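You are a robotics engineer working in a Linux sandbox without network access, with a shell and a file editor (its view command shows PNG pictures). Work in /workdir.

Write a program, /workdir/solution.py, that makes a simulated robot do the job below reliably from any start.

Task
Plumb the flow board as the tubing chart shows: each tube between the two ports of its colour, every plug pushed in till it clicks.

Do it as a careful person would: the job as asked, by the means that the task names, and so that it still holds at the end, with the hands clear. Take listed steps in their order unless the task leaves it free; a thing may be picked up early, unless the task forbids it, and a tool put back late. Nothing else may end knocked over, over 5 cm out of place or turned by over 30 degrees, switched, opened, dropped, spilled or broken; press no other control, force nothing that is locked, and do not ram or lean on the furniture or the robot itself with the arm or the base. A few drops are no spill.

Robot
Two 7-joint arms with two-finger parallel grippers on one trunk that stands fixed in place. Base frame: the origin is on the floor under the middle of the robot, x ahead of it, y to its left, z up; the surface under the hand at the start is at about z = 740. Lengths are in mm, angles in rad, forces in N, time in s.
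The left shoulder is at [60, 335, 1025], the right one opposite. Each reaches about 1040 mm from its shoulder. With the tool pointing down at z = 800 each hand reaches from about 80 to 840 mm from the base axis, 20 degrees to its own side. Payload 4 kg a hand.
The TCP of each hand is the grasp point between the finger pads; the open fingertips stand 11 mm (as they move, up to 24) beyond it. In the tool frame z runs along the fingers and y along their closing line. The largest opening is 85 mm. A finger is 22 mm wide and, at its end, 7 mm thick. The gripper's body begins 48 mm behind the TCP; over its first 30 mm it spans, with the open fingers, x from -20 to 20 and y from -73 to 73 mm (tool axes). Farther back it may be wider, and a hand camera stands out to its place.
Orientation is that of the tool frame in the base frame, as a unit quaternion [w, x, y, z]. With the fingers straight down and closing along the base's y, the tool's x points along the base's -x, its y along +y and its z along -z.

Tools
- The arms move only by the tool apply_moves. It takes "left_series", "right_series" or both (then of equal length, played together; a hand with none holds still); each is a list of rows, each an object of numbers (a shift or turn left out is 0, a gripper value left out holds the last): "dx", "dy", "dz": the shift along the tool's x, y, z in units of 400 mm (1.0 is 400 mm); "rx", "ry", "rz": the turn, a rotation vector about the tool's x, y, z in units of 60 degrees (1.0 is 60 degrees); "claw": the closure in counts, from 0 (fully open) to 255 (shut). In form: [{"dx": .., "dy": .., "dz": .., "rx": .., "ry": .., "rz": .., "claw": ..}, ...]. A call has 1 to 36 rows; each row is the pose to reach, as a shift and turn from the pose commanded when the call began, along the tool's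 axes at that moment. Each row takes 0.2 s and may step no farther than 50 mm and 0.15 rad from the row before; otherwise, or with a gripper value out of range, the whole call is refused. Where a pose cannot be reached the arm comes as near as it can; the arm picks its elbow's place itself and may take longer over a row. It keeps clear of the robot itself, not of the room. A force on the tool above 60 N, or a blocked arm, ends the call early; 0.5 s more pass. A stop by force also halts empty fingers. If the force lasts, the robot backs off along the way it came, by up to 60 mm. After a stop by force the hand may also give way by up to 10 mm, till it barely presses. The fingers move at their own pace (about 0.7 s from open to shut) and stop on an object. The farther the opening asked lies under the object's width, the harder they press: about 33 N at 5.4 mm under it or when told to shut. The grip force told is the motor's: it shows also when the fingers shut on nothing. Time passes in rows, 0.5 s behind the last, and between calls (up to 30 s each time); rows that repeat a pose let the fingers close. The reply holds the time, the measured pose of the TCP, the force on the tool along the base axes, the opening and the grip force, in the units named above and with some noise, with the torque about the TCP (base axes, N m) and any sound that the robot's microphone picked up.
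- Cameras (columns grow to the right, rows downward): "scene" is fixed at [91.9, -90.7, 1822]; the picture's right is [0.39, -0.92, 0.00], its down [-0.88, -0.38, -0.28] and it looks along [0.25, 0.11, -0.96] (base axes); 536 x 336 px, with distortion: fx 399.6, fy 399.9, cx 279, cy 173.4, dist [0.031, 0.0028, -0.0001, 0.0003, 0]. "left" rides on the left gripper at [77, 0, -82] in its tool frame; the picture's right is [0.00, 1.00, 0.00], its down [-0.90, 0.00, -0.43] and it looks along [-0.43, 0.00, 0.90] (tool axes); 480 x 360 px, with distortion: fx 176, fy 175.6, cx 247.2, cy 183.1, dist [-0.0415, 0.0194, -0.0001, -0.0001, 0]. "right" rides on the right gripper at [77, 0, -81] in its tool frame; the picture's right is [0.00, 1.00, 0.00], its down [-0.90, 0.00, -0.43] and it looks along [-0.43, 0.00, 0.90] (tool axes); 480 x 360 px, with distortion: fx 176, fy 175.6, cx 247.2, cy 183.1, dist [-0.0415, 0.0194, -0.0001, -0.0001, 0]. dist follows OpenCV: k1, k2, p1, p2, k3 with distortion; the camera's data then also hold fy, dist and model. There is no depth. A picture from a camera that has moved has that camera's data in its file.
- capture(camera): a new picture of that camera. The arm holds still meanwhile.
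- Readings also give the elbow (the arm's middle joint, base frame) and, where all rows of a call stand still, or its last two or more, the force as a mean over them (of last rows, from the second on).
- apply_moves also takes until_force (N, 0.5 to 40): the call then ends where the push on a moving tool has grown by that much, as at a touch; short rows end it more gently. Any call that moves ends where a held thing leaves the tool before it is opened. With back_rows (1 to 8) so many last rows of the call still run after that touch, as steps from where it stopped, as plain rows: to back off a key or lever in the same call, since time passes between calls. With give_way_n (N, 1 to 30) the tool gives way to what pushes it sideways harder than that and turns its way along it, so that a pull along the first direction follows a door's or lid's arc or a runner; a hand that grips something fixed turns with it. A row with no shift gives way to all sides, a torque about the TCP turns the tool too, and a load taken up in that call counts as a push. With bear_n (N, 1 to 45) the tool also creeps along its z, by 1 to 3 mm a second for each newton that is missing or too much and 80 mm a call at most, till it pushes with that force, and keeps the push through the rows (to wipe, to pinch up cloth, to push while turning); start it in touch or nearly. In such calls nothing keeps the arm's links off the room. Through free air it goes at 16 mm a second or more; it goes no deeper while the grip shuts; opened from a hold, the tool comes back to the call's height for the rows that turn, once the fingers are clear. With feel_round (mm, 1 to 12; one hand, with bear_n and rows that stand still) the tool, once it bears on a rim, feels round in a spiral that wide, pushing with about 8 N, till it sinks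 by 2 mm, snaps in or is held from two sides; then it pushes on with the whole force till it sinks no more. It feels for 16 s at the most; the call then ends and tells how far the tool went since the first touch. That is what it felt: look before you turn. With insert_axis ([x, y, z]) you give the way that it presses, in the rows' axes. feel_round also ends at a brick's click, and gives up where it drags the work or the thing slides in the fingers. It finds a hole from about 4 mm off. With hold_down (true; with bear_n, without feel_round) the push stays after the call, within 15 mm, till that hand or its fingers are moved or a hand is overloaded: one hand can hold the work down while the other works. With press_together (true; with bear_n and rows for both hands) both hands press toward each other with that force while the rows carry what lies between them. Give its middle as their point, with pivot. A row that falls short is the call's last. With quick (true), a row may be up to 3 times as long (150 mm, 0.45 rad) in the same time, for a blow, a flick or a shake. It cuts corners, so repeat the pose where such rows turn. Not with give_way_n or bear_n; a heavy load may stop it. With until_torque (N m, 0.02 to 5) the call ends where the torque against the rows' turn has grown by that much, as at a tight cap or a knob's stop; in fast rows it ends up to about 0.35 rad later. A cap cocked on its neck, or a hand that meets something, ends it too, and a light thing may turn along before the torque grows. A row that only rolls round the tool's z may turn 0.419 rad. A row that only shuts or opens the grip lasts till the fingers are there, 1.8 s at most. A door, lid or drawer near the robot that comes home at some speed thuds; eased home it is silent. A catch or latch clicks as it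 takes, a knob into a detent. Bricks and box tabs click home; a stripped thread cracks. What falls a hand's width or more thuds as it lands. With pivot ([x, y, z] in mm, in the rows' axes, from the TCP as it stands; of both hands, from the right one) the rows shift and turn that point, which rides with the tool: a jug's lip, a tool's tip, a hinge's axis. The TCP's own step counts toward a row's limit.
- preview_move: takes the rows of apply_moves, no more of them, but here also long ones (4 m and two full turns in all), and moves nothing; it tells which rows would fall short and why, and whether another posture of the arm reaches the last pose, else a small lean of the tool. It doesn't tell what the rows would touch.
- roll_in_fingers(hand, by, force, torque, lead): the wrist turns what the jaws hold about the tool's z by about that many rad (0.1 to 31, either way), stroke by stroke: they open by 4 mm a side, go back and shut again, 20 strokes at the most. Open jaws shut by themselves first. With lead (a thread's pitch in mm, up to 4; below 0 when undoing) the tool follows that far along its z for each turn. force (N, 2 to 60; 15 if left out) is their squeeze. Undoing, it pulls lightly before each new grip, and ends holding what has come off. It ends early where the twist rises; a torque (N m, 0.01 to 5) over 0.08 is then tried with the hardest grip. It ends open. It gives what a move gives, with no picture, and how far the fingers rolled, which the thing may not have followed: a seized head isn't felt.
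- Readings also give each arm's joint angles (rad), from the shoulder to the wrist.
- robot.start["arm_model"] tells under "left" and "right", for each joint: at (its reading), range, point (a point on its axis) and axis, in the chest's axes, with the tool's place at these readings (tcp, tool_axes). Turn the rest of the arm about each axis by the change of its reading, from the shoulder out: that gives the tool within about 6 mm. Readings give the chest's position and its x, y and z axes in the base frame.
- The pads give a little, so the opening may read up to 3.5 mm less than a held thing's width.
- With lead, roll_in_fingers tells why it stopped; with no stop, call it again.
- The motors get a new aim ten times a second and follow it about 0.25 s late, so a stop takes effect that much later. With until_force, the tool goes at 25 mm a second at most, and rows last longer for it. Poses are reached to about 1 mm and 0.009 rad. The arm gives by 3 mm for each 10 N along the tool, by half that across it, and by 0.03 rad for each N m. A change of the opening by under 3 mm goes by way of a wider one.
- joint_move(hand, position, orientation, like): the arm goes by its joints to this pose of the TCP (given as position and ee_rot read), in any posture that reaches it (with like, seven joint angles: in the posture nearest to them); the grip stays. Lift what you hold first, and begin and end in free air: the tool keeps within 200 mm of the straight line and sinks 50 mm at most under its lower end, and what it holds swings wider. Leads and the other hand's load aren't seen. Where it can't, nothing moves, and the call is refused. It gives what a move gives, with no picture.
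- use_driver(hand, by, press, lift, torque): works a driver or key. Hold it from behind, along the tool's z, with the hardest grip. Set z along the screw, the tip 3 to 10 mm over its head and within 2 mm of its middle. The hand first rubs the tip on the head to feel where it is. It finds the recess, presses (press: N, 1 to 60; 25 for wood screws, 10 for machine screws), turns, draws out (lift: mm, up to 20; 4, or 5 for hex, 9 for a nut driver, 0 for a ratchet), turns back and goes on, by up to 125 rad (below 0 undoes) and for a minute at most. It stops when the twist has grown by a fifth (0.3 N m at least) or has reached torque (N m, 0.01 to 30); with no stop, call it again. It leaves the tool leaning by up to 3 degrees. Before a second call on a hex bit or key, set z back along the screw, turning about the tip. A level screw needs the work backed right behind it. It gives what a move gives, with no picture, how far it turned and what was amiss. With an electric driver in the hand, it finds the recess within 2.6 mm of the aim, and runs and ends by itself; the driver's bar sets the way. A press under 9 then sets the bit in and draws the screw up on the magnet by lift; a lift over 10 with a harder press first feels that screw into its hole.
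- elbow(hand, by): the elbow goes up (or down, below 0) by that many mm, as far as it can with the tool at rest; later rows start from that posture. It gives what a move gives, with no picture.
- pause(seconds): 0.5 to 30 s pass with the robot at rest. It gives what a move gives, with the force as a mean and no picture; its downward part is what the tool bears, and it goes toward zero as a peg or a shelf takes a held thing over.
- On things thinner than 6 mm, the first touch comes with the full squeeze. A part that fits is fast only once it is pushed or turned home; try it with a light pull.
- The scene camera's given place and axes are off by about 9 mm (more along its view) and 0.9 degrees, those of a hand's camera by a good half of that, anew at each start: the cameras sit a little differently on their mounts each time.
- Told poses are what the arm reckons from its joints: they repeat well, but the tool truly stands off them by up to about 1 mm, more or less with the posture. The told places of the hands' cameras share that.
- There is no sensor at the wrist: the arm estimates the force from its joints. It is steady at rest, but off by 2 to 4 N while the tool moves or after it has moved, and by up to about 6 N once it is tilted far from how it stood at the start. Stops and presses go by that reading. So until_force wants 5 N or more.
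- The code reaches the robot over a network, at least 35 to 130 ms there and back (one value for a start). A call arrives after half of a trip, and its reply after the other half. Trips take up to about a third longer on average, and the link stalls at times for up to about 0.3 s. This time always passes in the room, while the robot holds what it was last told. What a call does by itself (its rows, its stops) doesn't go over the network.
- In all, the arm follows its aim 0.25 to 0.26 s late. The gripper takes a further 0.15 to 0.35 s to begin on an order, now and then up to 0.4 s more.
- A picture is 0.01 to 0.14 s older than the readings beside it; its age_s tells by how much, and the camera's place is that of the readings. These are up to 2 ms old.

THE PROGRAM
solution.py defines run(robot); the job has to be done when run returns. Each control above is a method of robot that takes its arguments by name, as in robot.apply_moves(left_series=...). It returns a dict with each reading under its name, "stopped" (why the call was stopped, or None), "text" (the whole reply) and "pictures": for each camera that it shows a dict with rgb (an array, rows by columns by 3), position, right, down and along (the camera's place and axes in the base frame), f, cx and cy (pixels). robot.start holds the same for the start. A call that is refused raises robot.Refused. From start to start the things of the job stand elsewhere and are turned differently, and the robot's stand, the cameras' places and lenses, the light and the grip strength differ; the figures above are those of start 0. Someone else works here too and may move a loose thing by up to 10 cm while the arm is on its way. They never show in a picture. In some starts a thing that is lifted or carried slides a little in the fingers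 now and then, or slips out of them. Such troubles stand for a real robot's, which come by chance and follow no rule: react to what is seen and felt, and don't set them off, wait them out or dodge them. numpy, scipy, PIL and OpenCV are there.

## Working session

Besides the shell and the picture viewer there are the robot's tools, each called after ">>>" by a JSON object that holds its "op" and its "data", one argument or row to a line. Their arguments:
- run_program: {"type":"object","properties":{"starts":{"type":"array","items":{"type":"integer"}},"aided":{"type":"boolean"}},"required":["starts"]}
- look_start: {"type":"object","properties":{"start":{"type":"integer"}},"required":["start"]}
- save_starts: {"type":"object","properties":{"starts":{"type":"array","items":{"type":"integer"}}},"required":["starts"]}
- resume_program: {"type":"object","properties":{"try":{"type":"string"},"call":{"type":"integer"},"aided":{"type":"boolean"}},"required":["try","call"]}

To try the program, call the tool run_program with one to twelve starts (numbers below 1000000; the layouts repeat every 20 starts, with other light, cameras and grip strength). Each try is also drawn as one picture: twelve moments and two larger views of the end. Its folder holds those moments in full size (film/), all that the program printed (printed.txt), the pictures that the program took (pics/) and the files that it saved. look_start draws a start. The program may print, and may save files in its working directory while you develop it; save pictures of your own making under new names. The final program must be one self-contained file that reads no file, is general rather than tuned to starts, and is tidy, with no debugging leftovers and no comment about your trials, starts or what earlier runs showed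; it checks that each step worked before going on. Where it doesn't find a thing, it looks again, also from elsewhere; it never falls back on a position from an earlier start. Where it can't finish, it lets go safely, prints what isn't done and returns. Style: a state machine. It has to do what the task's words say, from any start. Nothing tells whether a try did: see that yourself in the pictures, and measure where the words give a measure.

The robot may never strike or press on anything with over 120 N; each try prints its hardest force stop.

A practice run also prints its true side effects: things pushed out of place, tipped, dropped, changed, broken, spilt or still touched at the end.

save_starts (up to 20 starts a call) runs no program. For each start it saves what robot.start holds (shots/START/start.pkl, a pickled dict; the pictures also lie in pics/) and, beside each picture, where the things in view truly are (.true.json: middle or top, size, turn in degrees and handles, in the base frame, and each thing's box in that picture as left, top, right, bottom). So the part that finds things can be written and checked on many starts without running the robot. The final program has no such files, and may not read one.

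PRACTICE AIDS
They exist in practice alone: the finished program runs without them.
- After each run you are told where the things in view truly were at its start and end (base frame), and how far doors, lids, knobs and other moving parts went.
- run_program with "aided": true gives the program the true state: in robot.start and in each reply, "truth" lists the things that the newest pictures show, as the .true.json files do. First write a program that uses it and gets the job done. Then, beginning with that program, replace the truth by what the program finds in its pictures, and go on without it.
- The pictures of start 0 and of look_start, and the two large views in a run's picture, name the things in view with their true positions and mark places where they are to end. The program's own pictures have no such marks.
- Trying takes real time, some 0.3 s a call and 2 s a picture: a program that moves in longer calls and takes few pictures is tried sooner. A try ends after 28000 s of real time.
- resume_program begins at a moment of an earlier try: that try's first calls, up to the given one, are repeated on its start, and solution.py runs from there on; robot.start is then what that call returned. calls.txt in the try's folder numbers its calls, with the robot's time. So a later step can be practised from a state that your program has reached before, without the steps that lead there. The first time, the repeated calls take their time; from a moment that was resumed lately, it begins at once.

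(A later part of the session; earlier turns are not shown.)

>>> {"op": "run_program", "data": {
  "starts": [337,400,401,402,403,404,405,406,407,408,409,410]
}}

```text
start 337: the program ran to its end; ended at 647 s after 347 calls; force stops 0; side effects: none; picture: runs/058_start337/film.png
truly, at the start (base frame, mm): red tube middle [495.0, -171.0, 744.0]; red tube plug middle [398.0, -163.0, 747.0], turned 105.0 degrees; red tube plug middle [415.0, -227.0, 747.0], turned 105.0 degrees; yellow tube middle [517.0, -213.0, 743.0]; yellow tube plug middle [521.0, -55.0, 747.0], turned 81.0 degrees; yellow tube plug middle [513.0, -371.0, 747.0], turned 176.0 degrees; blue tube middle [398.0, -337.0, 743.0]; blue tube plug middle [301.0, -329.0, 747.0], turned 103.0 degrees; blue tube plug middle [318.0, -392.0, 747.0], turned 103.0 degrees; green tube middle [472.0, 435.0, 743.0]; green tube plug middle [375.0, 449.0, 747.0], turned 99.0 degrees; green tube plug middle [388.0, 385.0, 747.0], turned 99.0 degrees; black tube middle [529.0, 323.0, 743.0]; black tube plug middle [433.0, 343.0, 747.0], turned 96.0 degrees; black tube plug middle [442.0, 278.0, 747.0], turned 96.0 degrees; tubing chart middle [709.0, -76.0, 873.0], turned -79.0 degrees
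truly, at the end (base frame, mm): red tube middle [388.0, 171.0, 880.0]; red tube plug middle [415.0, 191.0, 795.0], turned 92.0 degrees; red tube plug middle [355.0, 125.0, 795.0], turned -68.0 degrees; yellow tube middle [366.0, 110.0, 805.0]; yellow tube plug middle [401.0, 127.0, 796.0], turned 112.0 degrees; yellow tube plug middle [403.0, 81.0, 795.0], turned -104.0 degrees; blue tube middle [374.0, 12.0, 824.0]; blue tube plug middle [452.0, 32.0, 795.0], turned -71.0 degrees; blue tube plug middle [356.0, 78.0, 795.0], turned 49.0 degrees; green tube middle [413.0, -95.0, 874.0]; green tube plug middle [379.0, -36.0, 795.0], turned 70.0 degrees; green tube plug middle [457.0, -93.0, 795.0], turned -91.0 degrees; black tube middle [346.0, -59.0, 878.0]; black tube plug middle [324.0, 7.0, 796.0], turned 72.0 degrees; black tube plug middle [381.0, -81.0, 795.0], turned -91.0 degrees; tubing chart middle [709.0, -76.0, 873.0], turned -79.0 degrees
plug_in (red): the plug didn't click in the port 'injector 1'
All tubes are plumbed as the chart shows.

start 400: the program ran to its end; ended at 632 s after 352 calls; force stops 0; side effects: none; picture: runs/058_start400/film.png
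truly, at the start (base frame, mm): red tube middle [447.0, -254.0, 743.0]; red tube plug middle [358.0, -200.0, 747.0], turned 69.0 degrees; red tube plug middle [364.0, -245.0, 747.0], turned 137.0 degrees; yellow tube middle [515.0, -215.0, 743.0]; yellow tube plug middle [484.0, -60.0, 747.0], turned 8.0 degrees; yellow tube plug middle [546.0, -370.0, 747.0], turned -172.0 degrees; blue tube middle [442.0, -314.0, 743.0]; blue tube plug middle [344.0, -321.0, 747.0], turned 111.0 degrees; blue tube plug middle [369.0, -378.0, 747.0], turned 109.0 degrees; green tube middle [370.0, 415.0, 743.0]; green tube plug middle [282.0, 458.0, 747.0], turned 82.0 degrees; green tube plug middle [275.0, 392.0, 747.0], turned 82.0 degrees; black tube middle [392.0, 268.0, 743.0]; black tube plug middle [318.0, 332.0, 747.0], turned 66.0 degrees; black tube plug middle [294.0, 271.0, 747.0], turned 67.0 degrees; flow board middle [330.0, 41.0, 762.0], turned -90.0 degrees
truly, at the end (base frame, mm): red tube middle [287.0, 185.0, 832.0]; red tube plug middle [298.0, 118.0, 795.0], turned -72.0 degrees; red tube plug middle [361.0, 180.0, 795.0], turned 50.0 degrees; yellow tube middle [294.0, 99.0, 829.0]; yellow tube plug middle [344.0, 118.0, 796.0], turned 83.0 degrees; yellow tube plug middle [344.0, 71.0, 795.0], turned -69.0 degrees; blue tube middle [361.0, 93.0, 811.0]; blue tube plug middle [298.0, 72.0, 795.0], turned 102.0 degrees; blue tube plug middle [390.0, 20.0, 795.0], turned -71.0 degrees; green tube middle [342.0, -109.0, 871.0]; green tube plug middle [315.0, -44.0, 795.0], turned 72.0 degrees; green tube plug middle [390.0, -105.0, 795.0], turned -98.0 degrees; black tube middle [279.0, -67.0, 877.0]; black tube plug middle [262.0, 1.0, 795.0], turned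 71.0 degrees; black tube plug middle [315.0, -89.0, 795.0], turned -97.0 degrees; flow board middle [330.0, 41.0, 762.0], turned -90.0 degrees
All tubes are plumbed as the chart shows.

start 401: the program ran to its end; ended at 623 s after 353 calls; force stops 0; side effects: none; picture: runs/058_start401/film.png
truly, at the start (base frame, mm): red tube middle [532.0, -277.0, 744.0]; red tube plug middle [441.0, -242.0, 747.0], turned -94.0 degrees; red tube plug middle [439.0, -306.0, 747.0], turned -75.0 degrees; yellow tube middle [577.0, -278.0, 744.0]; yellow tube plug middle [537.0, -125.0, 747.0], turned 15.0 degrees; yellow tube plug middle [610.0, -432.0, 747.0], turned -167.0 degrees; blue tube middle [392.0, -321.0, 742.0]; blue tube plug middle [291.0, -295.0, 747.0], turned 118.0 degrees; blue tube plug middle [328.0, -350.0, 747.0], turned 122.0 degrees; green tube middle [417.0, 403.0, 743.0]; green tube plug middle [324.0, 433.0, 747.0], turned 90.0 degrees; green tube plug middle [326.0, 367.0, 747.0], turned 90.0 degrees; black tube middle [505.0, 244.0, 743.0]; black tube plug middle [414.0, 280.0, 747.0], turned 86.0 degrees; black tube plug middle [413.0, 214.0, 747.0], turned 86.0 degrees; flow board middle [392.0, -3.0, 762.0], turned -89.0 degrees
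truly, at the end (base frame, mm): red tube middle [413.0, 92.0, 872.0]; red tube plug middle [420.0, 137.0, 795.0], turned 77.0 degrees; red tube plug middle [358.0, 73.0, 796.0], turned -69.0 degrees; yellow tube middle [368.0, 70.0, 829.0]; yellow tube plug middle [404.0, 74.0, 795.0], turned 75.0 degrees; yellow tube plug middle [405.0, 28.0, 795.0], turned -71.0 degrees; blue tube middle [428.0, 20.0, 805.0]; blue tube plug middle [358.0, 27.0, 795.0], turned 12.0 degrees; blue tube plug middle [452.0, -22.0, 795.0], turned -70.0 degrees; green tube middle [411.0, -149.0, 874.0]; green tube plug middle [378.0, -89.0, 795.0], turned 70.0 degrees; green tube plug middle [455.0, -147.0, 795.0], turned -92.0 degrees; black tube middle [313.0, -112.0, 808.0]; black tube plug middle [379.0, -134.0, 795.0], turned -61.0 degrees; black tube plug middle [325.0, -45.0, 795.0], turned 147.0 degrees; flow board middle [392.0, -3.0, 762.0], turned -89.0 degrees
catch (blue): the plug sits askew in the left hand
All tubes are plumbed as the chart shows.

start 402: the program ran to its end; ended at 614 s after 345 calls; force stops 0; side effects: none; picture: runs/058_start402/film.png
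truly, at the start (base frame, mm): red tube middle [559.0, -309.0, 744.0]; red tube plug middle [463.0, -290.0, 747.0], turned 98.0 degrees; red tube plug middle [473.0, -355.0, 747.0], turned 103.0 degrees; yellow tube middle [576.0, -371.0, 743.0]; yellow tube plug middle [573.0, -213.0, 747.0], turned 89.0 degrees; yellow tube plug middle [579.0, -529.0, 747.0], turned 178.0 degrees; blue tube middle [479.0, -414.0, 743.0]; blue tube plug middle [392.0, -371.0, 747.0], turned 81.0 degrees; blue tube plug middle [384.0, -436.0, 747.0], turned 81.0 degrees; green tube middle [555.0, 361.0, 743.0]; green tube plug middle [458.0, 367.0, 747.0], turned 104.0 degrees; green tube plug middle [476.0, 304.0, 747.0], turned 104.0 degrees; black tube middle [524.0, 244.0, 743.0]; black tube plug middle [427.0, 255.0, 747.0], turned 101.0 degrees; black tube plug middle [442.0, 191.0, 747.0], turned 101.0 degrees; flow board middle [439.0, -67.0, 762.0], turned -94.0 degrees
truly, at the end (base frame, mm): red tube middle [416.0, 75.0, 805.0]; red tube plug middle [478.0, 72.0, 795.0], turned -111.0 degrees; red tube plug middle [411.0, 12.0, 796.0], turned 3.0 degrees; yellow tube middle [409.0, 5.0, 831.0]; yellow tube plug middle [457.0, 9.0, 795.0], turned 78.0 degrees; yellow tube plug middle [454.0, -37.0, 795.0], turned -70.0 degrees; blue tube middle [480.0, -22.0, 811.0]; blue tube plug middle [408.0, -34.0, 795.0], turned 93.0 degrees; blue tube plug middle [498.0, -90.0, 795.0], turned -71.0 degrees; green tube middle [422.0, -218.0, 860.0]; green tube plug middle [490.0, -215.0, 795.0], turned -51.0 degrees; green tube plug middle [419.0, -151.0, 795.0], turned 71.0 degrees; black tube middle [372.0, -181.0, 868.0]; black tube plug middle [369.0, -102.0, 795.0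], turned 72.0 degrees; black tube plug middle [416.0, -196.0, 795.0], turned -87.0 degrees; tubing chart middle [726.0, -170.0, 873.0], turned -93.0 degrees
All tubes are plumbed as the chart shows.

start 403: the program ran to its end; ended at 601 s after 327 calls; force stops 0; side effects: none; picture: runs/058_start403/film.png
truly, at the start (base frame, mm): red tube middle [410.0, -332.0, 743.0]; red tube plug middle [312.0, -330.0, 747.0], turned 107.0 degrees; red tube plug middle [333.0, -392.0, 747.0], turned 106.0 degrees; yellow tube middle [472.0, -330.0, 743.0]; yellow tube plug middle [486.0, -173.0, 747.0], turned -8.0 degrees; yellow tube plug middle [456.0, -488.0, 747.0], turned -4.0 degrees; blue tube middle [452.0, -465.0, 746.0]; blue tube plug middle [400.0, -421.0, 747.0], turned 89.0 degrees; blue tube plug middle [401.0, -487.0, 747.0], turned 88.0 degrees; green tube middle [447.0, 288.0, 743.0]; green tube plug middle [364.0, 340.0, 747.0], turned 76.0 degrees; green tube plug middle [350.0, 275.0, 747.0], turned 76.0 degrees; black tube middle [443.0, 189.0, 743.0]; black tube plug middle [346.0, 198.0, 747.0], turned 102.0 degrees; black tube plug middle [362.0, 134.0, 747.0], turned 103.0 degrees; tubing chart middle [640.0, -125.0, 873.0], turned -80.0 degrees
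truly, at the end (base frame, mm): red tube middle [339.0, 23.0, 879.0]; red tube plug middle [375.0, 29.0, 795.0], turned 102.0 degrees; red tube plug middle [307.0, -28.0, 795.0], turned -72.0 degrees; yellow tube middle [322.0, -51.0, 817.0]; yellow tube plug middle [354.0, -32.0, 795.0], turned 55.0 degrees; yellow tube plug middle [351.0, -78.0, 795.0], turned -47.0 degrees; blue tube middle [375.0, -80.0, 819.0]; blue tube plug middle [304.0, -75.0, 796.0], turned 38.0 degrees; blue tube plug middle [393.0, -132.0, 795.0], turned -71.0 degrees; green tube middle [343.0, -252.0, 875.0]; green tube plug middle [313.0, -191.0, 796.0], turned 71.0 degrees; green tube plug middle [383.0, -257.0, 795.0], turned -86.0 degrees; black tube middle [279.0, -210.0, 878.0]; black tube plug middle [263.0, -142.0, 796.0], turned 70.0 degrees; black tube plug middle [309.0, -236.0, 795.0], turned -93.0 degrees; flow board middle [335.0, -108.0, 762.0], turned -95.0 degrees
All tubes are plumbed as the chart shows.

start 404: the program ran to its end; ended at 712 s after 380 calls; force stops 0; side effects: none; picture: runs/058_start404/film.png
truly, at the start (base frame, mm): red tube middle [494.0, -227.0, 744.0]; red tube plug middle [396.0, -233.0, 747.0], turned 110.0 degrees; red tube plug middle [423.0, -293.0, 747.0], turned -172.0 degrees; yellow tube middle [542.0, -231.0, 743.0]; yellow tube plug middle [554.0, -74.0, 747.0], turned -4.0 degrees; yellow tube plug middle [525.0, -388.0, 747.0], turned 168.0 degrees; blue tube middle [393.0, -307.0, 743.0]; blue tube plug middle [296.0, -318.0, 747.0], turned 114.0 degrees; blue tube plug middle [325.0, -378.0, 747.0], turned 114.0 degrees; green tube middle [447.0, 356.0, 743.0]; green tube plug middle [365.0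, 408.0, 747.0], turned 76.0 degrees; green tube plug middle [350.0, 344.0, 747.0], turned 76.0 degrees; black tube middle [477.0, 209.0, 743.0]; black tube plug middle [399.0, 269.0, 747.0], turned 70.0 degrees; black tube plug middle [379.0, 206.0, 747.0], turned 75.0 degrees; tubing chart middle [684.0, -6.0, 873.0], turned -88.0 degrees
truly, at the end (base frame, mm): red tube middle [330.0, 132.0, 827.0]; red tube plug middle [346.0, 65.0, 797.0], turned -72.0 degrees; red tube plug middle [403.0, 134.0, 795.0], turned 51.0 degrees; yellow tube middle [368.0, 78.0, 813.0]; yellow tube plug middle [392.0, 70.0, 796.0], turned 73.0 degrees; yellow tube plug middle [398.0, 24.0, 795.0], turned -70.0 degrees; blue tube middle [419.0, 36.0, 808.0]; blue tube plug middle [352.0, 19.0, 796.0], turned 93.0 degrees; blue tube plug middle [449.0, -22.0, 795.0], turned -70.0 degrees; green tube middle [419.0, -151.0, 874.0]; green tube plug middle [381.0, -94.0, 796.0], turned 73.0 degrees; green tube plug middle [462.0, -146.0, 795.0], turned -86.0 degrees; black tube middle [389.0, -75.0, 806.0]; black tube plug middle [324.0, -55.0, 795.0], turned 56.0 degrees; black tube plug middle [386.0, -139.0, 795.0], turned -97.0 degrees; flow board middle [388.0, -8.0, 762.0], turned -84.0 degrees
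pick_up (red): the plug slipped from the right hand
All tubes are plumbed as the chart shows.

start 405: the program ran to its end; ended at 650 s after 360 calls; force stops 0; side effects: none; picture: runs/058_start405/film.png
truly, at the start (base frame, mm): red tube middle [510.0, -291.0, 743.0]; red tube plug middle [439.0, -224.0, 747.0], turned 64.0 degrees; red tube plug middle [413.0, -284.0, 747.0], turned 65.0 degrees; yellow tube middle [635.0, -298.0, 744.0]; yellow tube plug middle [648.0, -140.0, 747.0], turned -8.0 degrees; yellow tube plug middle [624.0, -455.0, 747.0], turned -107.0 degrees; blue tube middle [634.0, -349.0, 743.0]; blue tube plug middle [538.0, -320.0, 747.0], turned 92.0 degrees; blue tube plug middle [546.0, -391.0, 747.0], turned 93.0 degrees; green tube middle [563.0, 444.0, 743.0]; green tube plug middle [466.0, 430.0, 747.0], turned 116.0 degrees; green tube plug middle [497.0, 372.0, 747.0], turned 116.0 degrees; black tube middle [615.0, 306.0, 743.0]; black tube plug middle [517.0, 297.0, 747.0], turned 113.0 degrees; black tube plug middle [545.0, 237.0, 747.0], turned 113.0 degrees; flow board middle [486.0, 8.0, 762.0], turned -87.0 degrees
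truly, at the end (base frame, mm): red tube middle [496.0, 112.0, 876.0]; red tube plug middle [509.0, 150.0, 795.0], turned 87.0 degrees; red tube plug middle [449.0, 84.0, 795.0], turned -71.0 degrees; yellow tube middle [460.0, 72.0, 827.0]; yellow tube plug middle [495.0, 86.0, 796.0], turned 89.0 degrees; yellow tube plug middle [497.0, 40.0, 795.0], turned -80.0 degrees; blue tube middle [518.0, 46.0, 804.0]; blue tube plug middle [451.0, 38.0, 795.0], turned 88.0 degrees; blue tube plug middle [547.0, -9.0, 796.0], turned -20.0 degrees; green tube middle [479.0, -149.0, 823.0]; green tube plug middle [552.0, -134.0, 795.0], turned -48.0 degrees; green tube plug middle [474.0, -77.0, 796.0], turned 70.0 degrees; black tube middle [477.0, -62.0, 801.0]; black tube plug middle [420.0, -35.0, 795.0], turned 15.0 degrees; black tube plug middle [477.0, -122.0, 795.0], turned -87.0 degrees; flow board middle [486.0, 8.0, 762.0], turned -87.0 degrees
All tubes are plumbed as the chart shows.

start 406: the program ran to its end; ended at 600 s after 327 calls; force stops 0; side effects: none; picture: runs/058_start406/film.png
truly, at the start (base frame, mm): red tube middle [406.0, -253.0, 743.0]; red tube plug middle [313.0, -221.0, 747.0], turned 89.0 degrees; red tube plug middle [314.0, -287.0, 747.0], turned 88.0 degrees; yellow tube middle [580.0, -179.0, 743.0]; yellow tube plug middle [548.0, -24.0, 747.0], turned 8.0 degrees; yellow tube plug middle [611.0, -334.0, 747.0], turned -172.0 degrees; blue tube middle [466.0, -331.0, 743.0]; blue tube plug middle [407.0, -253.0, 747.0], turned 144.0 degrees; blue tube plug middle [371.0, -309.0, 747.0], turned 54.0 degrees; green tube middle [385.0, 357.0, 743.0]; green tube plug middle [289.0, 375.0, 747.0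], turned 97.0 degrees; green tube plug middle [299.0, 310.0, 747.0], turned 97.0 degrees; black tube middle [502.0, 276.0, 743.0]; black tube plug middle [404.0, 273.0, 747.0], turned 110.0 degrees; black tube plug middle [428.0, 212.0, 747.0], turned 110.0 degrees; tubing chart middle [710.0, 78.0, 873.0], turned -101.0 degrees
truly, at the end (base frame, mm): red tube middle [375.0, 122.0, 879.0]; red tube plug middle [410.0, 131.0, 795.0], turned 96.0 degrees; red tube plug middle [343.0, 72.0, 796.0], turned -71.0 degrees; yellow tube middle [359.0, 52.0, 819.0]; yellow tube plug middle [389.0, 69.0, 796.0], turned 77.0 degrees; yellow tube plug middle [387.0, 22.0, 795.0], turned -70.0 degrees; blue tube middle [413.0, 36.0, 807.0]; blue tube plug middle [340.0, 25.0, 795.0], turned 92.0 degrees; blue tube plug middle [430.0, -31.0, 795.0], turned -70.0 degrees; green tube middle [376.0, -156.0, 872.0]; green tube plug middle [351.0, -91.0, 795.0], turned 72.0 degrees; green tube plug middle [422.0, -156.0, 795.0], turned -96.0 degrees; black tube middle [323.0, -108.0, 878.0]; black tube plug middle [301.0, -43.0, 795.0], turned 70.0 degrees; black tube plug middle [348.0, -136.0, 795.0], turned -84.0 degrees; tubing chart middle [710.0, 78.0, 873.0], turned -101.0 degrees
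All tubes are plumbed as the chart shows.

start 407: the program ran to its end; ended at 596 s after 332 calls; force stops 0; side effects: none; picture: runs/058_start407/film.png
truly, at the start (base frame, mm): red tube middle [559.0, -226.0, 744.0]; red tube plug middle [463.0, -247.0, 747.0], turned 121.0 degrees; red tube plug middle [498.0, -303.0, 747.0], turned 125.0 degrees; yellow tube middle [591.0, -293.0, 743.0]; yellow tube plug middle [575.0, -136.0, 747.0], turned 93.0 degrees; yellow tube plug middle [607.0, -450.0, 747.0], turned -177.0 degrees; blue tube middle [489.0, -343.0, 742.0]; blue tube plug middle [391.0, -315.0, 747.0], turned 98.0 degrees; blue tube plug middle [404.0, -380.0, 747.0], turned 99.0 degrees; green tube middle [534.0, 354.0, 743.0]; green tube plug middle [446.0, 397.0, 747.0], turned 81.0 degrees; green tube plug middle [439.0, 332.0, 747.0], turned 82.0 degrees; black tube middle [438.0, 223.0, 743.0]; black tube plug middle [362.0, 285.0, 747.0], turned 69.0 degrees; black tube plug middle [341.0, 222.0, 747.0], turned 69.0 degrees; flow board middle [429.0, 0.0, 762.0], turned -95.0 degrees
truly, at the end (base frame, mm): red tube middle [401.0, 145.0, 832.0]; red tube plug middle [472.0, 136.0, 795.0], turned -133.0 degrees; red tube plug middle [403.0, 79.0, 797.0], turned 110.0 degrees; yellow tube middle [424.0, 74.0, 820.0]; yellow tube plug middle [449.0, 75.0, 795.0], turned 75.0 degrees; yellow tube plug middle [445.0, 29.0, 797.0], turned -79.0 degrees; blue tube middle [471.0, 29.0, 807.0]; blue tube plug middle [399.0, 33.0, 795.0], turned 70.0 degrees; blue tube plug middle [487.0, -25.0, 795.0], turned -70.0 degrees; green tube middle [432.0, -148.0, 873.0]; green tube plug middle [406.0, -84.0, 795.0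], turned 72.0 degrees; green tube plug middle [476.0, -150.0, 795.0], turned -93.0 degrees; black tube middle [332.0, -109.0, 841.0]; black tube plug middle [402.0, -128.0, 795.0], turned -55.0 degrees; black tube plug middle [358.0, -34.0, 796.0], turned 70.0 degrees; flow board middle [429.0, 0.0, 762.0], turned -95.0 degrees
All tubes are plumbed as the chart shows.

start 408: the program ran to its end; ended at 707 s after 384 calls; force stops 0; side effects: none; picture: runs/058_start408/film.png
truly, at the start (base frame, mm): red tube middle [422.0, -266.0, 743.0]; red tube plug middle [336.0, -219.0, 747.0], turned 79.0 degrees; red tube plug middle [327.0, -284.0, 747.0], turned 78.0 degrees; yellow tube middle [490.0, -226.0, 744.0]; yellow tube plug middle [459.0, -71.0, 747.0], turned 9.0 degrees; yellow tube plug middle [522.0, -381.0, 747.0], turned -86.0 degrees; blue tube middle [502.0, -326.0, 743.0]; blue tube plug middle [413.0, -340.0, 747.0], turned 119.0 degrees; blue tube plug middle [423.0, -388.0, 747.0], turned 109.0 degrees; green tube middle [384.0, 368.0, 743.0]; green tube plug middle [314.0, 437.0, 747.0], turned 63.0 degrees; green tube plug middle [287.0, 377.0, 747.0], turned 63.0 degrees; black tube middle [343.0, 268.0, 743.0]; black tube plug middle [248.0, 291.0, 747.0], turned 94.0 degrees; black tube plug middle [255.0, 226.0, 747.0], turned 94.0 degrees; tubing chart middle [651.0, -28.0, 873.0], turned -80.0 degrees
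truly, at the end (base frame, mm): red tube middle [354.0, 107.0, 873.0]; red tube plug middle [364.0, 146.0, 795.0], turned 88.0 degrees; red tube plug middle [300.0, 85.0, 795.0], turned -70.0 degrees; yellow tube middle [327.0, 15.0, 835.0]; yellow tube plug middle [346.0, 83.0, 795.0], turned 58.0 degrees; yellow tube plug middle [346.0, 37.0, 795.0], turned -62.0 degrees; blue tube middle [366.0, 43.0, 804.0]; blue tube plug middle [300.0, 38.0, 795.0], turned 84.0 degrees; blue tube plug middle [392.0, -14.0, 795.0], turned -19.0 degrees; green tube middle [344.0, -141.0, 872.0]; green tube plug middle [316.0, -78.0, 796.0], turned 71.0 degrees; green tube plug middle [390.0, -139.0, 795.0], turned -93.0 degrees; black tube middle [283.0, -99.0, 878.0]; black tube plug middle [263.0, -32.0, 795.0], turned 72.0 degrees; black tube plug middle [315.0, -123.0, 795.0], turned -93.0 degrees; tubing chart middle [651.0, -28.0, 873.0], turned -80.0 degrees
All tubes are plumbed as the chart shows.

start 409: the program ran to its end; ended at 651 s after 365 calls; force stops 0; side effects: none; picture: runs/058_start409/film.png
truly, at the start (base frame, mm): red tube middle [476.0, -229.0, 743.0]; red tube plug middle [379.0, -243.0, 747.0], turned 117.0 degrees; red tube plug middle [411.0, -304.0, 747.0], turned -152.0 degrees; yellow tube middle [568.0, -289.0, 743.0]; yellow tube plug middle [525.0, -139.0, 747.0], turned 27.0 degrees; yellow tube plug middle [576.0, -445.0, 747.0], turned -5.0 degrees; blue tube middle [418.0, -320.0, 743.0]; blue tube plug middle [323.0, -345.0, 747.0], turned 122.0 degrees; blue tube plug middle [360.0, -399.0, 747.0], turned 122.0 degrees; green tube middle [493.0, 259.0, 744.0]; green tube plug middle [411.0, 311.0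, 747.0], turned 76.0 degrees; green tube plug middle [396.0, 246.0, 747.0], turned 84.0 degrees; black tube middle [418.0, 246.0, 743.0]; black tube plug middle [333.0, 295.0, 747.0], turned 78.0 degrees; black tube plug middle [321.0, 230.0, 747.0], turned 78.0 degrees; tubing chart middle [711.0, -60.0, 873.0], turned -80.0 degrees
truly, at the end (base frame, mm): red tube middle [381.0, 124.0, 881.0]; red tube plug middle [410.0, 142.0, 795.0], turned 91.0 degrees; red tube plug middle [343.0, 83.0, 796.0], turned -69.0 degrees; yellow tube middle [351.0, 69.0, 810.0]; yellow tube plug middle [389.0, 80.0, 795.0], turned 46.0 degrees; yellow tube plug middle [386.0, 34.0, 796.0], turned -47.0 degrees; blue tube middle [413.0, 47.0, 807.0]; blue tube plug middle [340.0, 36.0, 795.0], turned 90.0 degrees; blue tube plug middle [430.0, -20.0, 795.0], turned -71.0 degrees; green tube middle [416.0, -89.0, 809.0]; green tube plug middle [351.0, -80.0, 795.0], turned 9.0 degrees; green tube plug middle [422.0, -145.0, 795.0], turned -83.0 degrees; black tube middle [316.0, -100.0, 877.0]; black tube plug middle [301.0, -32.0, 795.0], turned 71.0 degrees; black tube plug middle [348.0, -125.0, 795.0], turned -95.0 degrees; flow board middle [371.0, 4.0, 762.0], turned -94.0 degrees
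plug_in (red): the plug didn't click in the port 'injector 1'
All tubes are plumbed as the chart shows.

start 410: the program ran to its end; ended at 771 s after 439 calls; force stops 0; side effects: none; picture: runs/058_start410/film.png
truly, at the start (base frame, mm): red tube middle [480.0, -329.0, 743.0]; red tube plug middle [415.0, -256.0, 747.0], turned 59.0 degrees; red tube plug middle [383.0, -314.0, 747.0], turned 59.0 degrees; yellow tube middle [592.0, -266.0, 743.0]; yellow tube plug middle [580.0, -108.0, 747.0], turned 1.0 degrees; yellow tube plug middle [604.0, -423.0, 747.0], turned -179.0 degrees; blue tube middle [579.0, -497.0, 743.0]; blue tube plug middle [517.0, -421.0, 747.0], turned 57.0 degrees; blue tube plug middle [483.0, -478.0, 747.0], turned 57.0 degrees; green tube middle [502.0, 318.0, 743.0]; green tube plug middle [429.0, 383.0, 747.0], turned 66.0 degrees; green tube plug middle [404.0, 322.0, 747.0], turned 66.0 degrees; black tube middle [437.0, 220.0, 743.0]; black tube plug middle [350.0, 264.0, 747.0], turned 81.0 degrees; black tube plug middle [341.0, 199.0, 747.0], turned 81.0 degrees; flow board middle [443.0, -43.0, 762.0], turned -93.0 degrees
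truly, at the end (base frame, mm): red tube middle [486.0, 35.0, 827.0]; red tube plug middle [481.0, 95.0, 795.0], turned 89.0 degrees; red tube plug middle [414.0, 36.0, 795.0], turned -70.0 degrees; yellow tube middle [415.0, 30.0, 821.0]; yellow tube plug middle [461.0, 34.0, 796.0], turned 163.0 degrees; yellow tube plug middle [458.0, -13.0, 795.0], turned -71.0 degrees; blue tube middle [480.0, -7.0, 804.0]; blue tube plug middle [412.0, -10.0, 796.0], turned 90.0 degrees; blue tube plug middle [502.0, -66.0, 795.0], turned -19.0 degrees; green tube middle [450.0, -190.0, 874.0]; green tube plug middle [423.0, -127.0, 796.0], turned 71.0 degrees; green tube plug middle [494.0, -191.0, 795.0], turned -94.0 degrees; black tube middle [392.0, -145.0, 879.0]; black tube plug middle [372.0, -79.0, 796.0], turned 74.0 degrees; black tube plug middle [420.0, -172.0, 795.0], turned -90.0 degrees; flow board middle [443.0, -43.0, 762.0], turned -93.0 degrees
check: no plug is to be seen in injector 2
All tubes are plumbed as the chart shows.
```

```bash
cd /workdir; cp final_v10.py solution.py; grep -n "^==\|^!!\|pop\|snag" runs/058_start410/log.txt | cut -c1-200 | tail -22; python dev/ends.py 058; cat dev/pm.py; cat dev/zoom.py; grep -n "def shows_plug" -A22 src/b_vision.py
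```

```text
477:== PICK_UP red after call 296
505:== CATCH red after call 311
526:== PLUG_IN red after call 325
531:== SEEK_BOARD red after call 328
532:329 t594.6 r782 moves | L [431.9, 117.5, 1052.2] h59 r-0 l18 F[-2, 2, 0] w14.1 g36 q[0.6, 0.3, 0.4, 1.5, -0.4, 1.5, -1.1] | R [434.2, -56.6, 1030.0] h-58 r-0 l18 F[2, 0, 0] w13.7 g36 q[0.8, 0.4, 0
537:== PLUG_IN red after call 332
560:== PLUG_IN red after call 346
582:== CHOOSE_TUBE red after call 359
583:== CHECK red after call 359
599:!! check: no plug is to be seen in injector 2
600:== CHOOSE_TUBE red after call 373
601:== UNPLUG yellow after call 373
614:384 t675.5 r892 moves | R [462.0, -22.2, 834.5] h-70 r0 l40 F[1, 0, 0] w14.1 g36 q[0.2, 0.8, -0.0, 1.7, -0.9, 0.9, -0.8]  ['heard: pop']
618:== CATCH yellow after call 386
636:== PLUG_IN yellow after call 398
660:== PLUG_IN yellow after call 413
664:== SEEK_BOARD yellow after call 415
668:== PLUG_IN yellow after call 417
691:== CHOOSE_TUBE yellow after call 431
692:== CHECK yellow after call 431
698:== FINISH yellow after call 435
703:!! All tubes are plumbed as the chart shows.
import sys, cv2, numpy as np, glob
cols=int(sys.argv[1]); scale=float(sys.argv[2]); fs=sys.argv[3:]
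ims=[]
for f in fs:
    im=cv2.imread(f); im=cv2.resize(im,(int(480*scale),int(360*scale)),interpolation=cv2.INTER_CUBIC)
    cv2.putText(im,f.split('/')[-1][:-4],(4,16),0,0.5,(0,255,255),1); ims.append(im)
while len(ims)%cols: ims.append(0*ims[0])
cv2.imwrite('/workdir/v/a.png',np.vstack([np.hstack(ims[i:i+cols]) for i in range(0,len(ims),cols)]))
exec(open('dev/tv.py').read())
ims=[]
for a in sys.argv[1:]:
    run,n,name=a.split(':'); f=glob.glob(f'runs/{run}/c{int(n):03d}_*.pkl')[0]; v=pview(f)
    c=v.project(port_place(v.board,name.replace('_',' '))); sc=4; r=50
    M=np.array([[sc,0,(r-c[0])*sc],[0,sc,(r*1.1-c[1])*sc]])
    im=cv2.warpAffine(np.clip(v.rgb*170/np.percentile(v.rgb,80),0,255).astype(np.uint8)[...,::-1].copy(),M,(2*r*sc,2*r*sc),flags=cv2.INTER_CUBIC)[::-1,::-1].copy()
    cv2.putText(im,a,(4,14),0,0.45,(0,0,255)); ims.append(im)
sheet('a',ims,3)
421:def shows_plug(view, colour, plug):
422-    """Whether the view shows such a plug within a few mm of its place."""
423-    places = plug.middle + lattice([-3, 0, 3], [-3, 0, 3], [0])
424-    return plug_scores(view, colour, places, np.tile(plug.axis, (len(places), 1))).max() > 0.2
```

View /workdir/v/a.png

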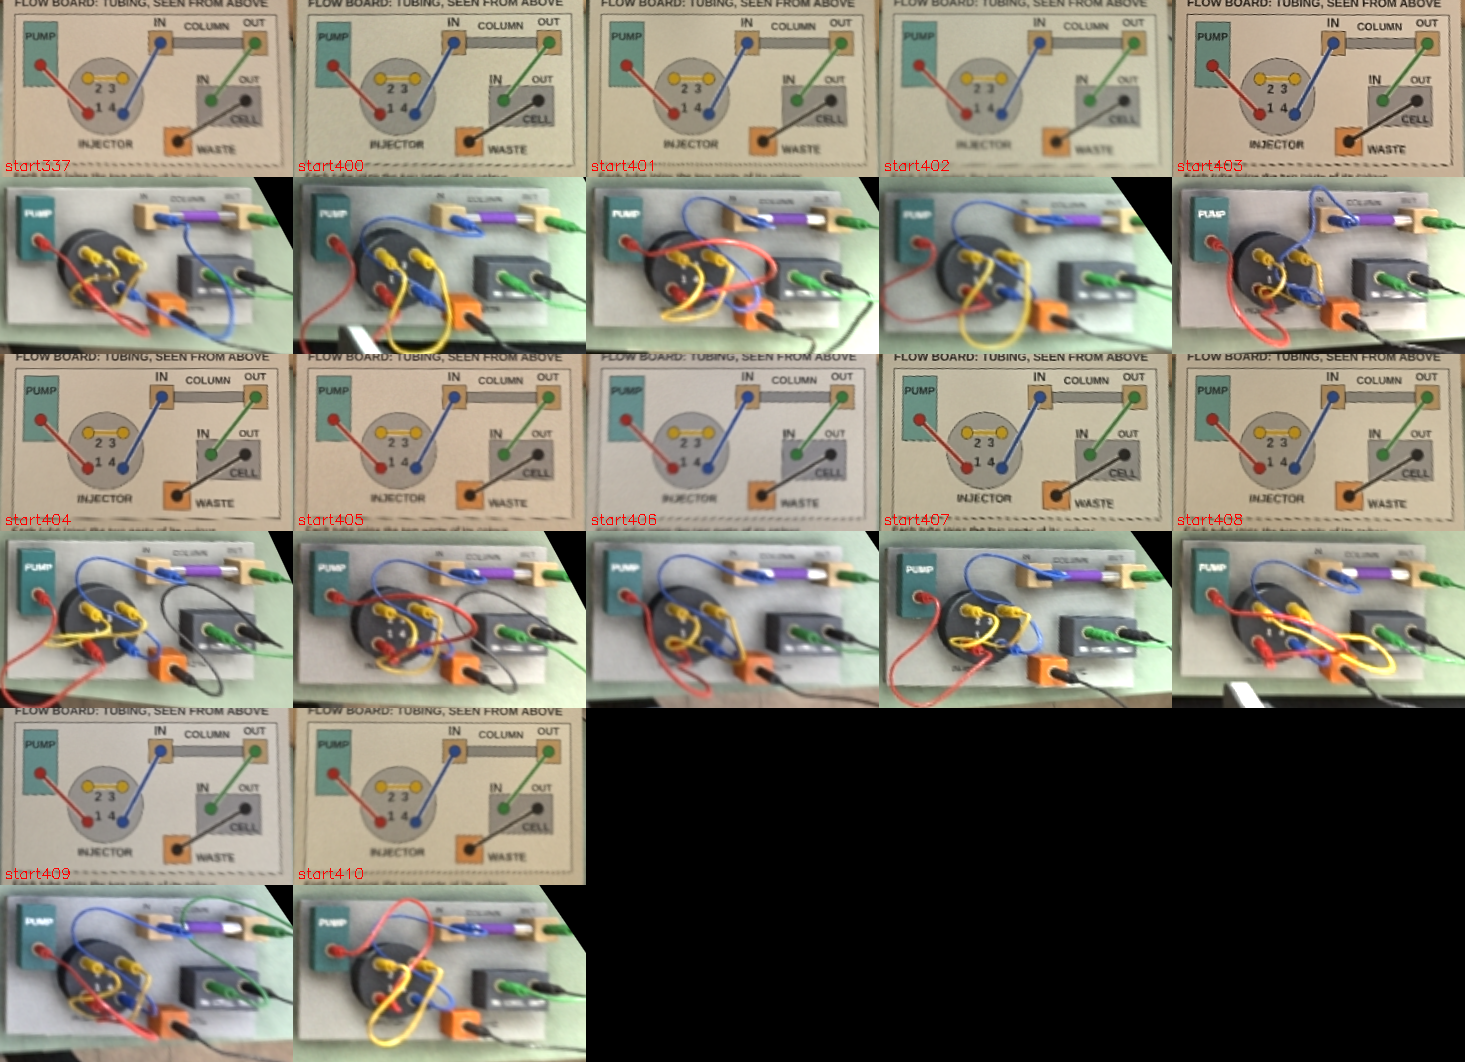

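```bash
cd /workdir && sed -n 583,620p runs/058_start410/log.txt | cut -c1-230; grep -n "heard" runs/058_start410/log.txt | cut -c1-30,150-250; python dev/zoom.py $(ls runs/058_start410/c3[67]*.pkl | sed -E 's/.*c([0-9]+)_.*/\1/' | awk '$1>=360 && $1<=373 {print "058_start410:"$1":injector_2"}')
```

```text
== CHECK red after call 359
360 t648.4 r865 moves | L [443.7, 246.7, 1069.7] h-0 r-0 l-0 F[-1, 1, 1] w30.3 g0 q[0.4, 0.2, 0.3, 1.6, -0.1, 1.4, -0.1] | R [444.2, -334.9, 1070.3] h-0 r0 l0 F[2, 0, 0] w30.3 g0 q[0.3, 0.2, 0.4, 1.6, -0.1, 1.4, 0.1]  
361 t650.3 r866 joint_move | R [443.6, -333.1, 1069.8] h0 r0 l0 F[1, 1, 0] w30.3 g0 q[0.0, 0.2, 0.0, 1.6, -0.0, 1.4, 0.0]  
362 t652.1 r866 moves | L [443.5, 246.9, 1070.2] h0 r0 l0 F[-1, 0, 2] w85.1 g0 q[0.4, 0.2, 0.3, 1.6, -0.1, 1.4, -0.1] | R [443.7, -332.9, 1070.6] h0 r0 l0 F[2, 1, 1] w85.1 g0 q[0.0, 0.2, 0.0, 1.6, -0.0, 1.4, 0.0]  
363 t652.1 r867 capture c363_left
364 t652.1 r867 capture c364_right
   # follow [442.69 -46.87 740.  ] -93.15857607923431 0.4955063349145374 0.979766545596286 4.25156136439
365 t655.7 r869 moves | L [422.6, 66.3, 1070.1] h60 r-0 l-0 F[-1, 1, 1] w85.1 g0 q[0.9, 0.3, 0.4, 1.4, -0.1, 1.4, -1.6] | R [423.0, -153.7, 1069.2] h-60 r0 l-0 F[2, 1, 1] w85.1 g0 q[0.4, 0.2, -0.0, 1.5, 0.0, 1.4, -1.5]  
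366 t655.7 r870 capture c366_left
367 t655.7 r870 capture c367_right
368 t658.4 r872 moves | L [443.2, 387.7, 1069.0] h30 r-0 l0 F[-2, 1, 1] w85.1 g0 q[0.2, 0.2, 0.5, 1.6, -0.1, 1.4, -0.3] | R [442.5, -473.4, 1069.0] h-30 r0 l0 F[0, 1, 0] w85.1 g0 q[-0.2, 0.2, 0.2, 1.5, -0.1, 1.4, -0.1]  
369 t658.4 r872 capture c369_left
370 t658.4 r873 capture c370_right
371 t660.8 r873 moves | L [533.3, 156.2, 1068.4] h-0 r0 l0 F[-2, 1, 1] w85.1 g0 q[0.5, 0.5, 0.3, 1.2, -0.1, 1.5, -0.2] | R [533.1, -242.5, 1068.8] h0 r-0 l0 F[1, 1, 2] w85.1 g0 q[0.2, 0.4, -0.0, 1.3, 0.0, 1.5, -0.2]  
372 t660.8 r874 capture c372_left
373 t660.8 r874 capture c373_right
!! check: no plug is to be seen in injector 2
== CHOOSE_TUBE red after call 373
== UNPLUG yellow after call 373
374 t662.6 r875 moves | L [443.7, 247.4, 1070.1] h-0 r-0 l0 F[-1, 1, 1] w85.1 g0 q[0.5, 0.2, 0.3, 1.6, -0.1, 1.4, -0.1] | R [443.1, -333.0, 1069.4] h-0 r0 l0 F[-1, 3, 0] w85.1 g0 q[0.0, 0.2, 0.0, 1.6, -0.0, 1.4, 0.0]  
375 t663.8 r876 moves | L [444.0, 246.9, 1070.3] h-0 r0 l0 F[-1, 1, 1] w85.1 g0 q[0.5, 0.2, 0.3, 1.6, -0.1, 1.4, -0.1] | R [443.6, -333.3, 1070.4] h-0 r0 l0 F[0, 1, -2] w85.1 g0 q[0.0, 0.2, 0.0, 1.6, -0.0, 1.4, 0.0]  
376 t663.8 r876 capture c376_left
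377 t663.8 r877 capture c377_right
   # follow [442.91 -46.52 740.  ] -93.10747287505836 0.49494668628280186 0.982221141375142 3.940663200454442
378 t668.0 r879 moves | R [471.0, -50.8, 833.4] h-70 r0 l40 F[0, -1, 1] w0.0 g27 q[0.2, 0.8, -0.0, 1.7, -0.8, 1.0, -0.8]  
379 t669.4 r880 moves | R [471.1, -51.3, 833.4] h-70 r0 l40 F[0, -1, 1] w30.0 g0 q[0.2, 0.8, -0.0, 1.7, -0.8, 1.0, -0.8]  
380 t671.5 r884 moves | R [461.9, -22.0, 813.1] h-70 r0 l40 F[1, -1, 1] w30.0 g0 q[0.2, 0.8, -0.0, 1.7, -0.9, 0.9, -0.8] {'until_force': 12} 
381 t672.3 r885 moves | R [462.0, -22.2, 814.2] h-70 r0 l40 F[0, 0, 0] w30.0 g0 q[0.2, 0.8, -0.0, 1.7, -0.9, 0.9, -0.8] {'until_force': 12} 
382 t672.3 r885 capture c382_right
   # 176.0
383 t673.8 r888 moves | R [461.7, -22.2, 814.4] h-70 r0 l40 F[0, -2, 0] w14.1 g36 q[0.2, 0.8, -0.0, 1.7, -0.9, 0.9, -0.8]  
384 t675.5 r892 moves | R [462.0, -22.2, 834.5] h-70 r0 l40 F[1, 0, 0] w14.1 g36 q[0.2, 0.8, -0.0, 1.7, -0.9, 0.9, -0.8]  ['heard: pop']
385 t679.1 r902 moves | R [463.0, -22.7, 964.2] h-70 r0 l40 F[0, 0, 0] w13.7 g36 q[0.3, 0.6, 0.0, 1.6, -0.8, 1.2, -1.1]  
386 t679.1 r903 capture c386_right
   # 176.0
== CATCH yellow after call 386
387 t684.0 r912 moves | R [429.8, -91.2, 1259.8] h-90 r0 l13 F[-1, 1, -1] w13.7 g36 q[0.5, 0.3, 0.1, 0.8, -0.3, 1.9, -2.1]  
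388 t687.5 r918 moves | L [475.6, 14.9, 1017.5] h55 r0 l40 F[-1, 1, 0] w85.1 g0 q[0.5, 0.7, 0.3, 1.3, -0.8, 1.6, -1.0]  
115:76 t133.8 r167 moves | R [
137:89 t155.0 r198 moves | L [
206:131 t229.5 r286 moves | R 
228:144 t251.2 r316 moves | L 
323:205 t356.4 r453 moves | R 
352:222 t389.7 r514 moves | L 
447:279 t495.5 r650 moves | R 
469:292 t517.0 r686 moves | L 
532:329 t594.6 r782 moves | L .0] h-58 r-0 l18 F[2, 0, 0] w13.7 g36 q[0.8, 0.4, 0.5, 1.5, -0.5, 1.4, -1.2]  ['heard: pop']
553:342 t613.2 r825 moves | R 
575:355 t635.7 r859 moves | L 
614:384 t675.5 r892 moves | R 
653:409 t720.1 r968 moves | R 
684:427 t752.8 r1018 moves | L
```

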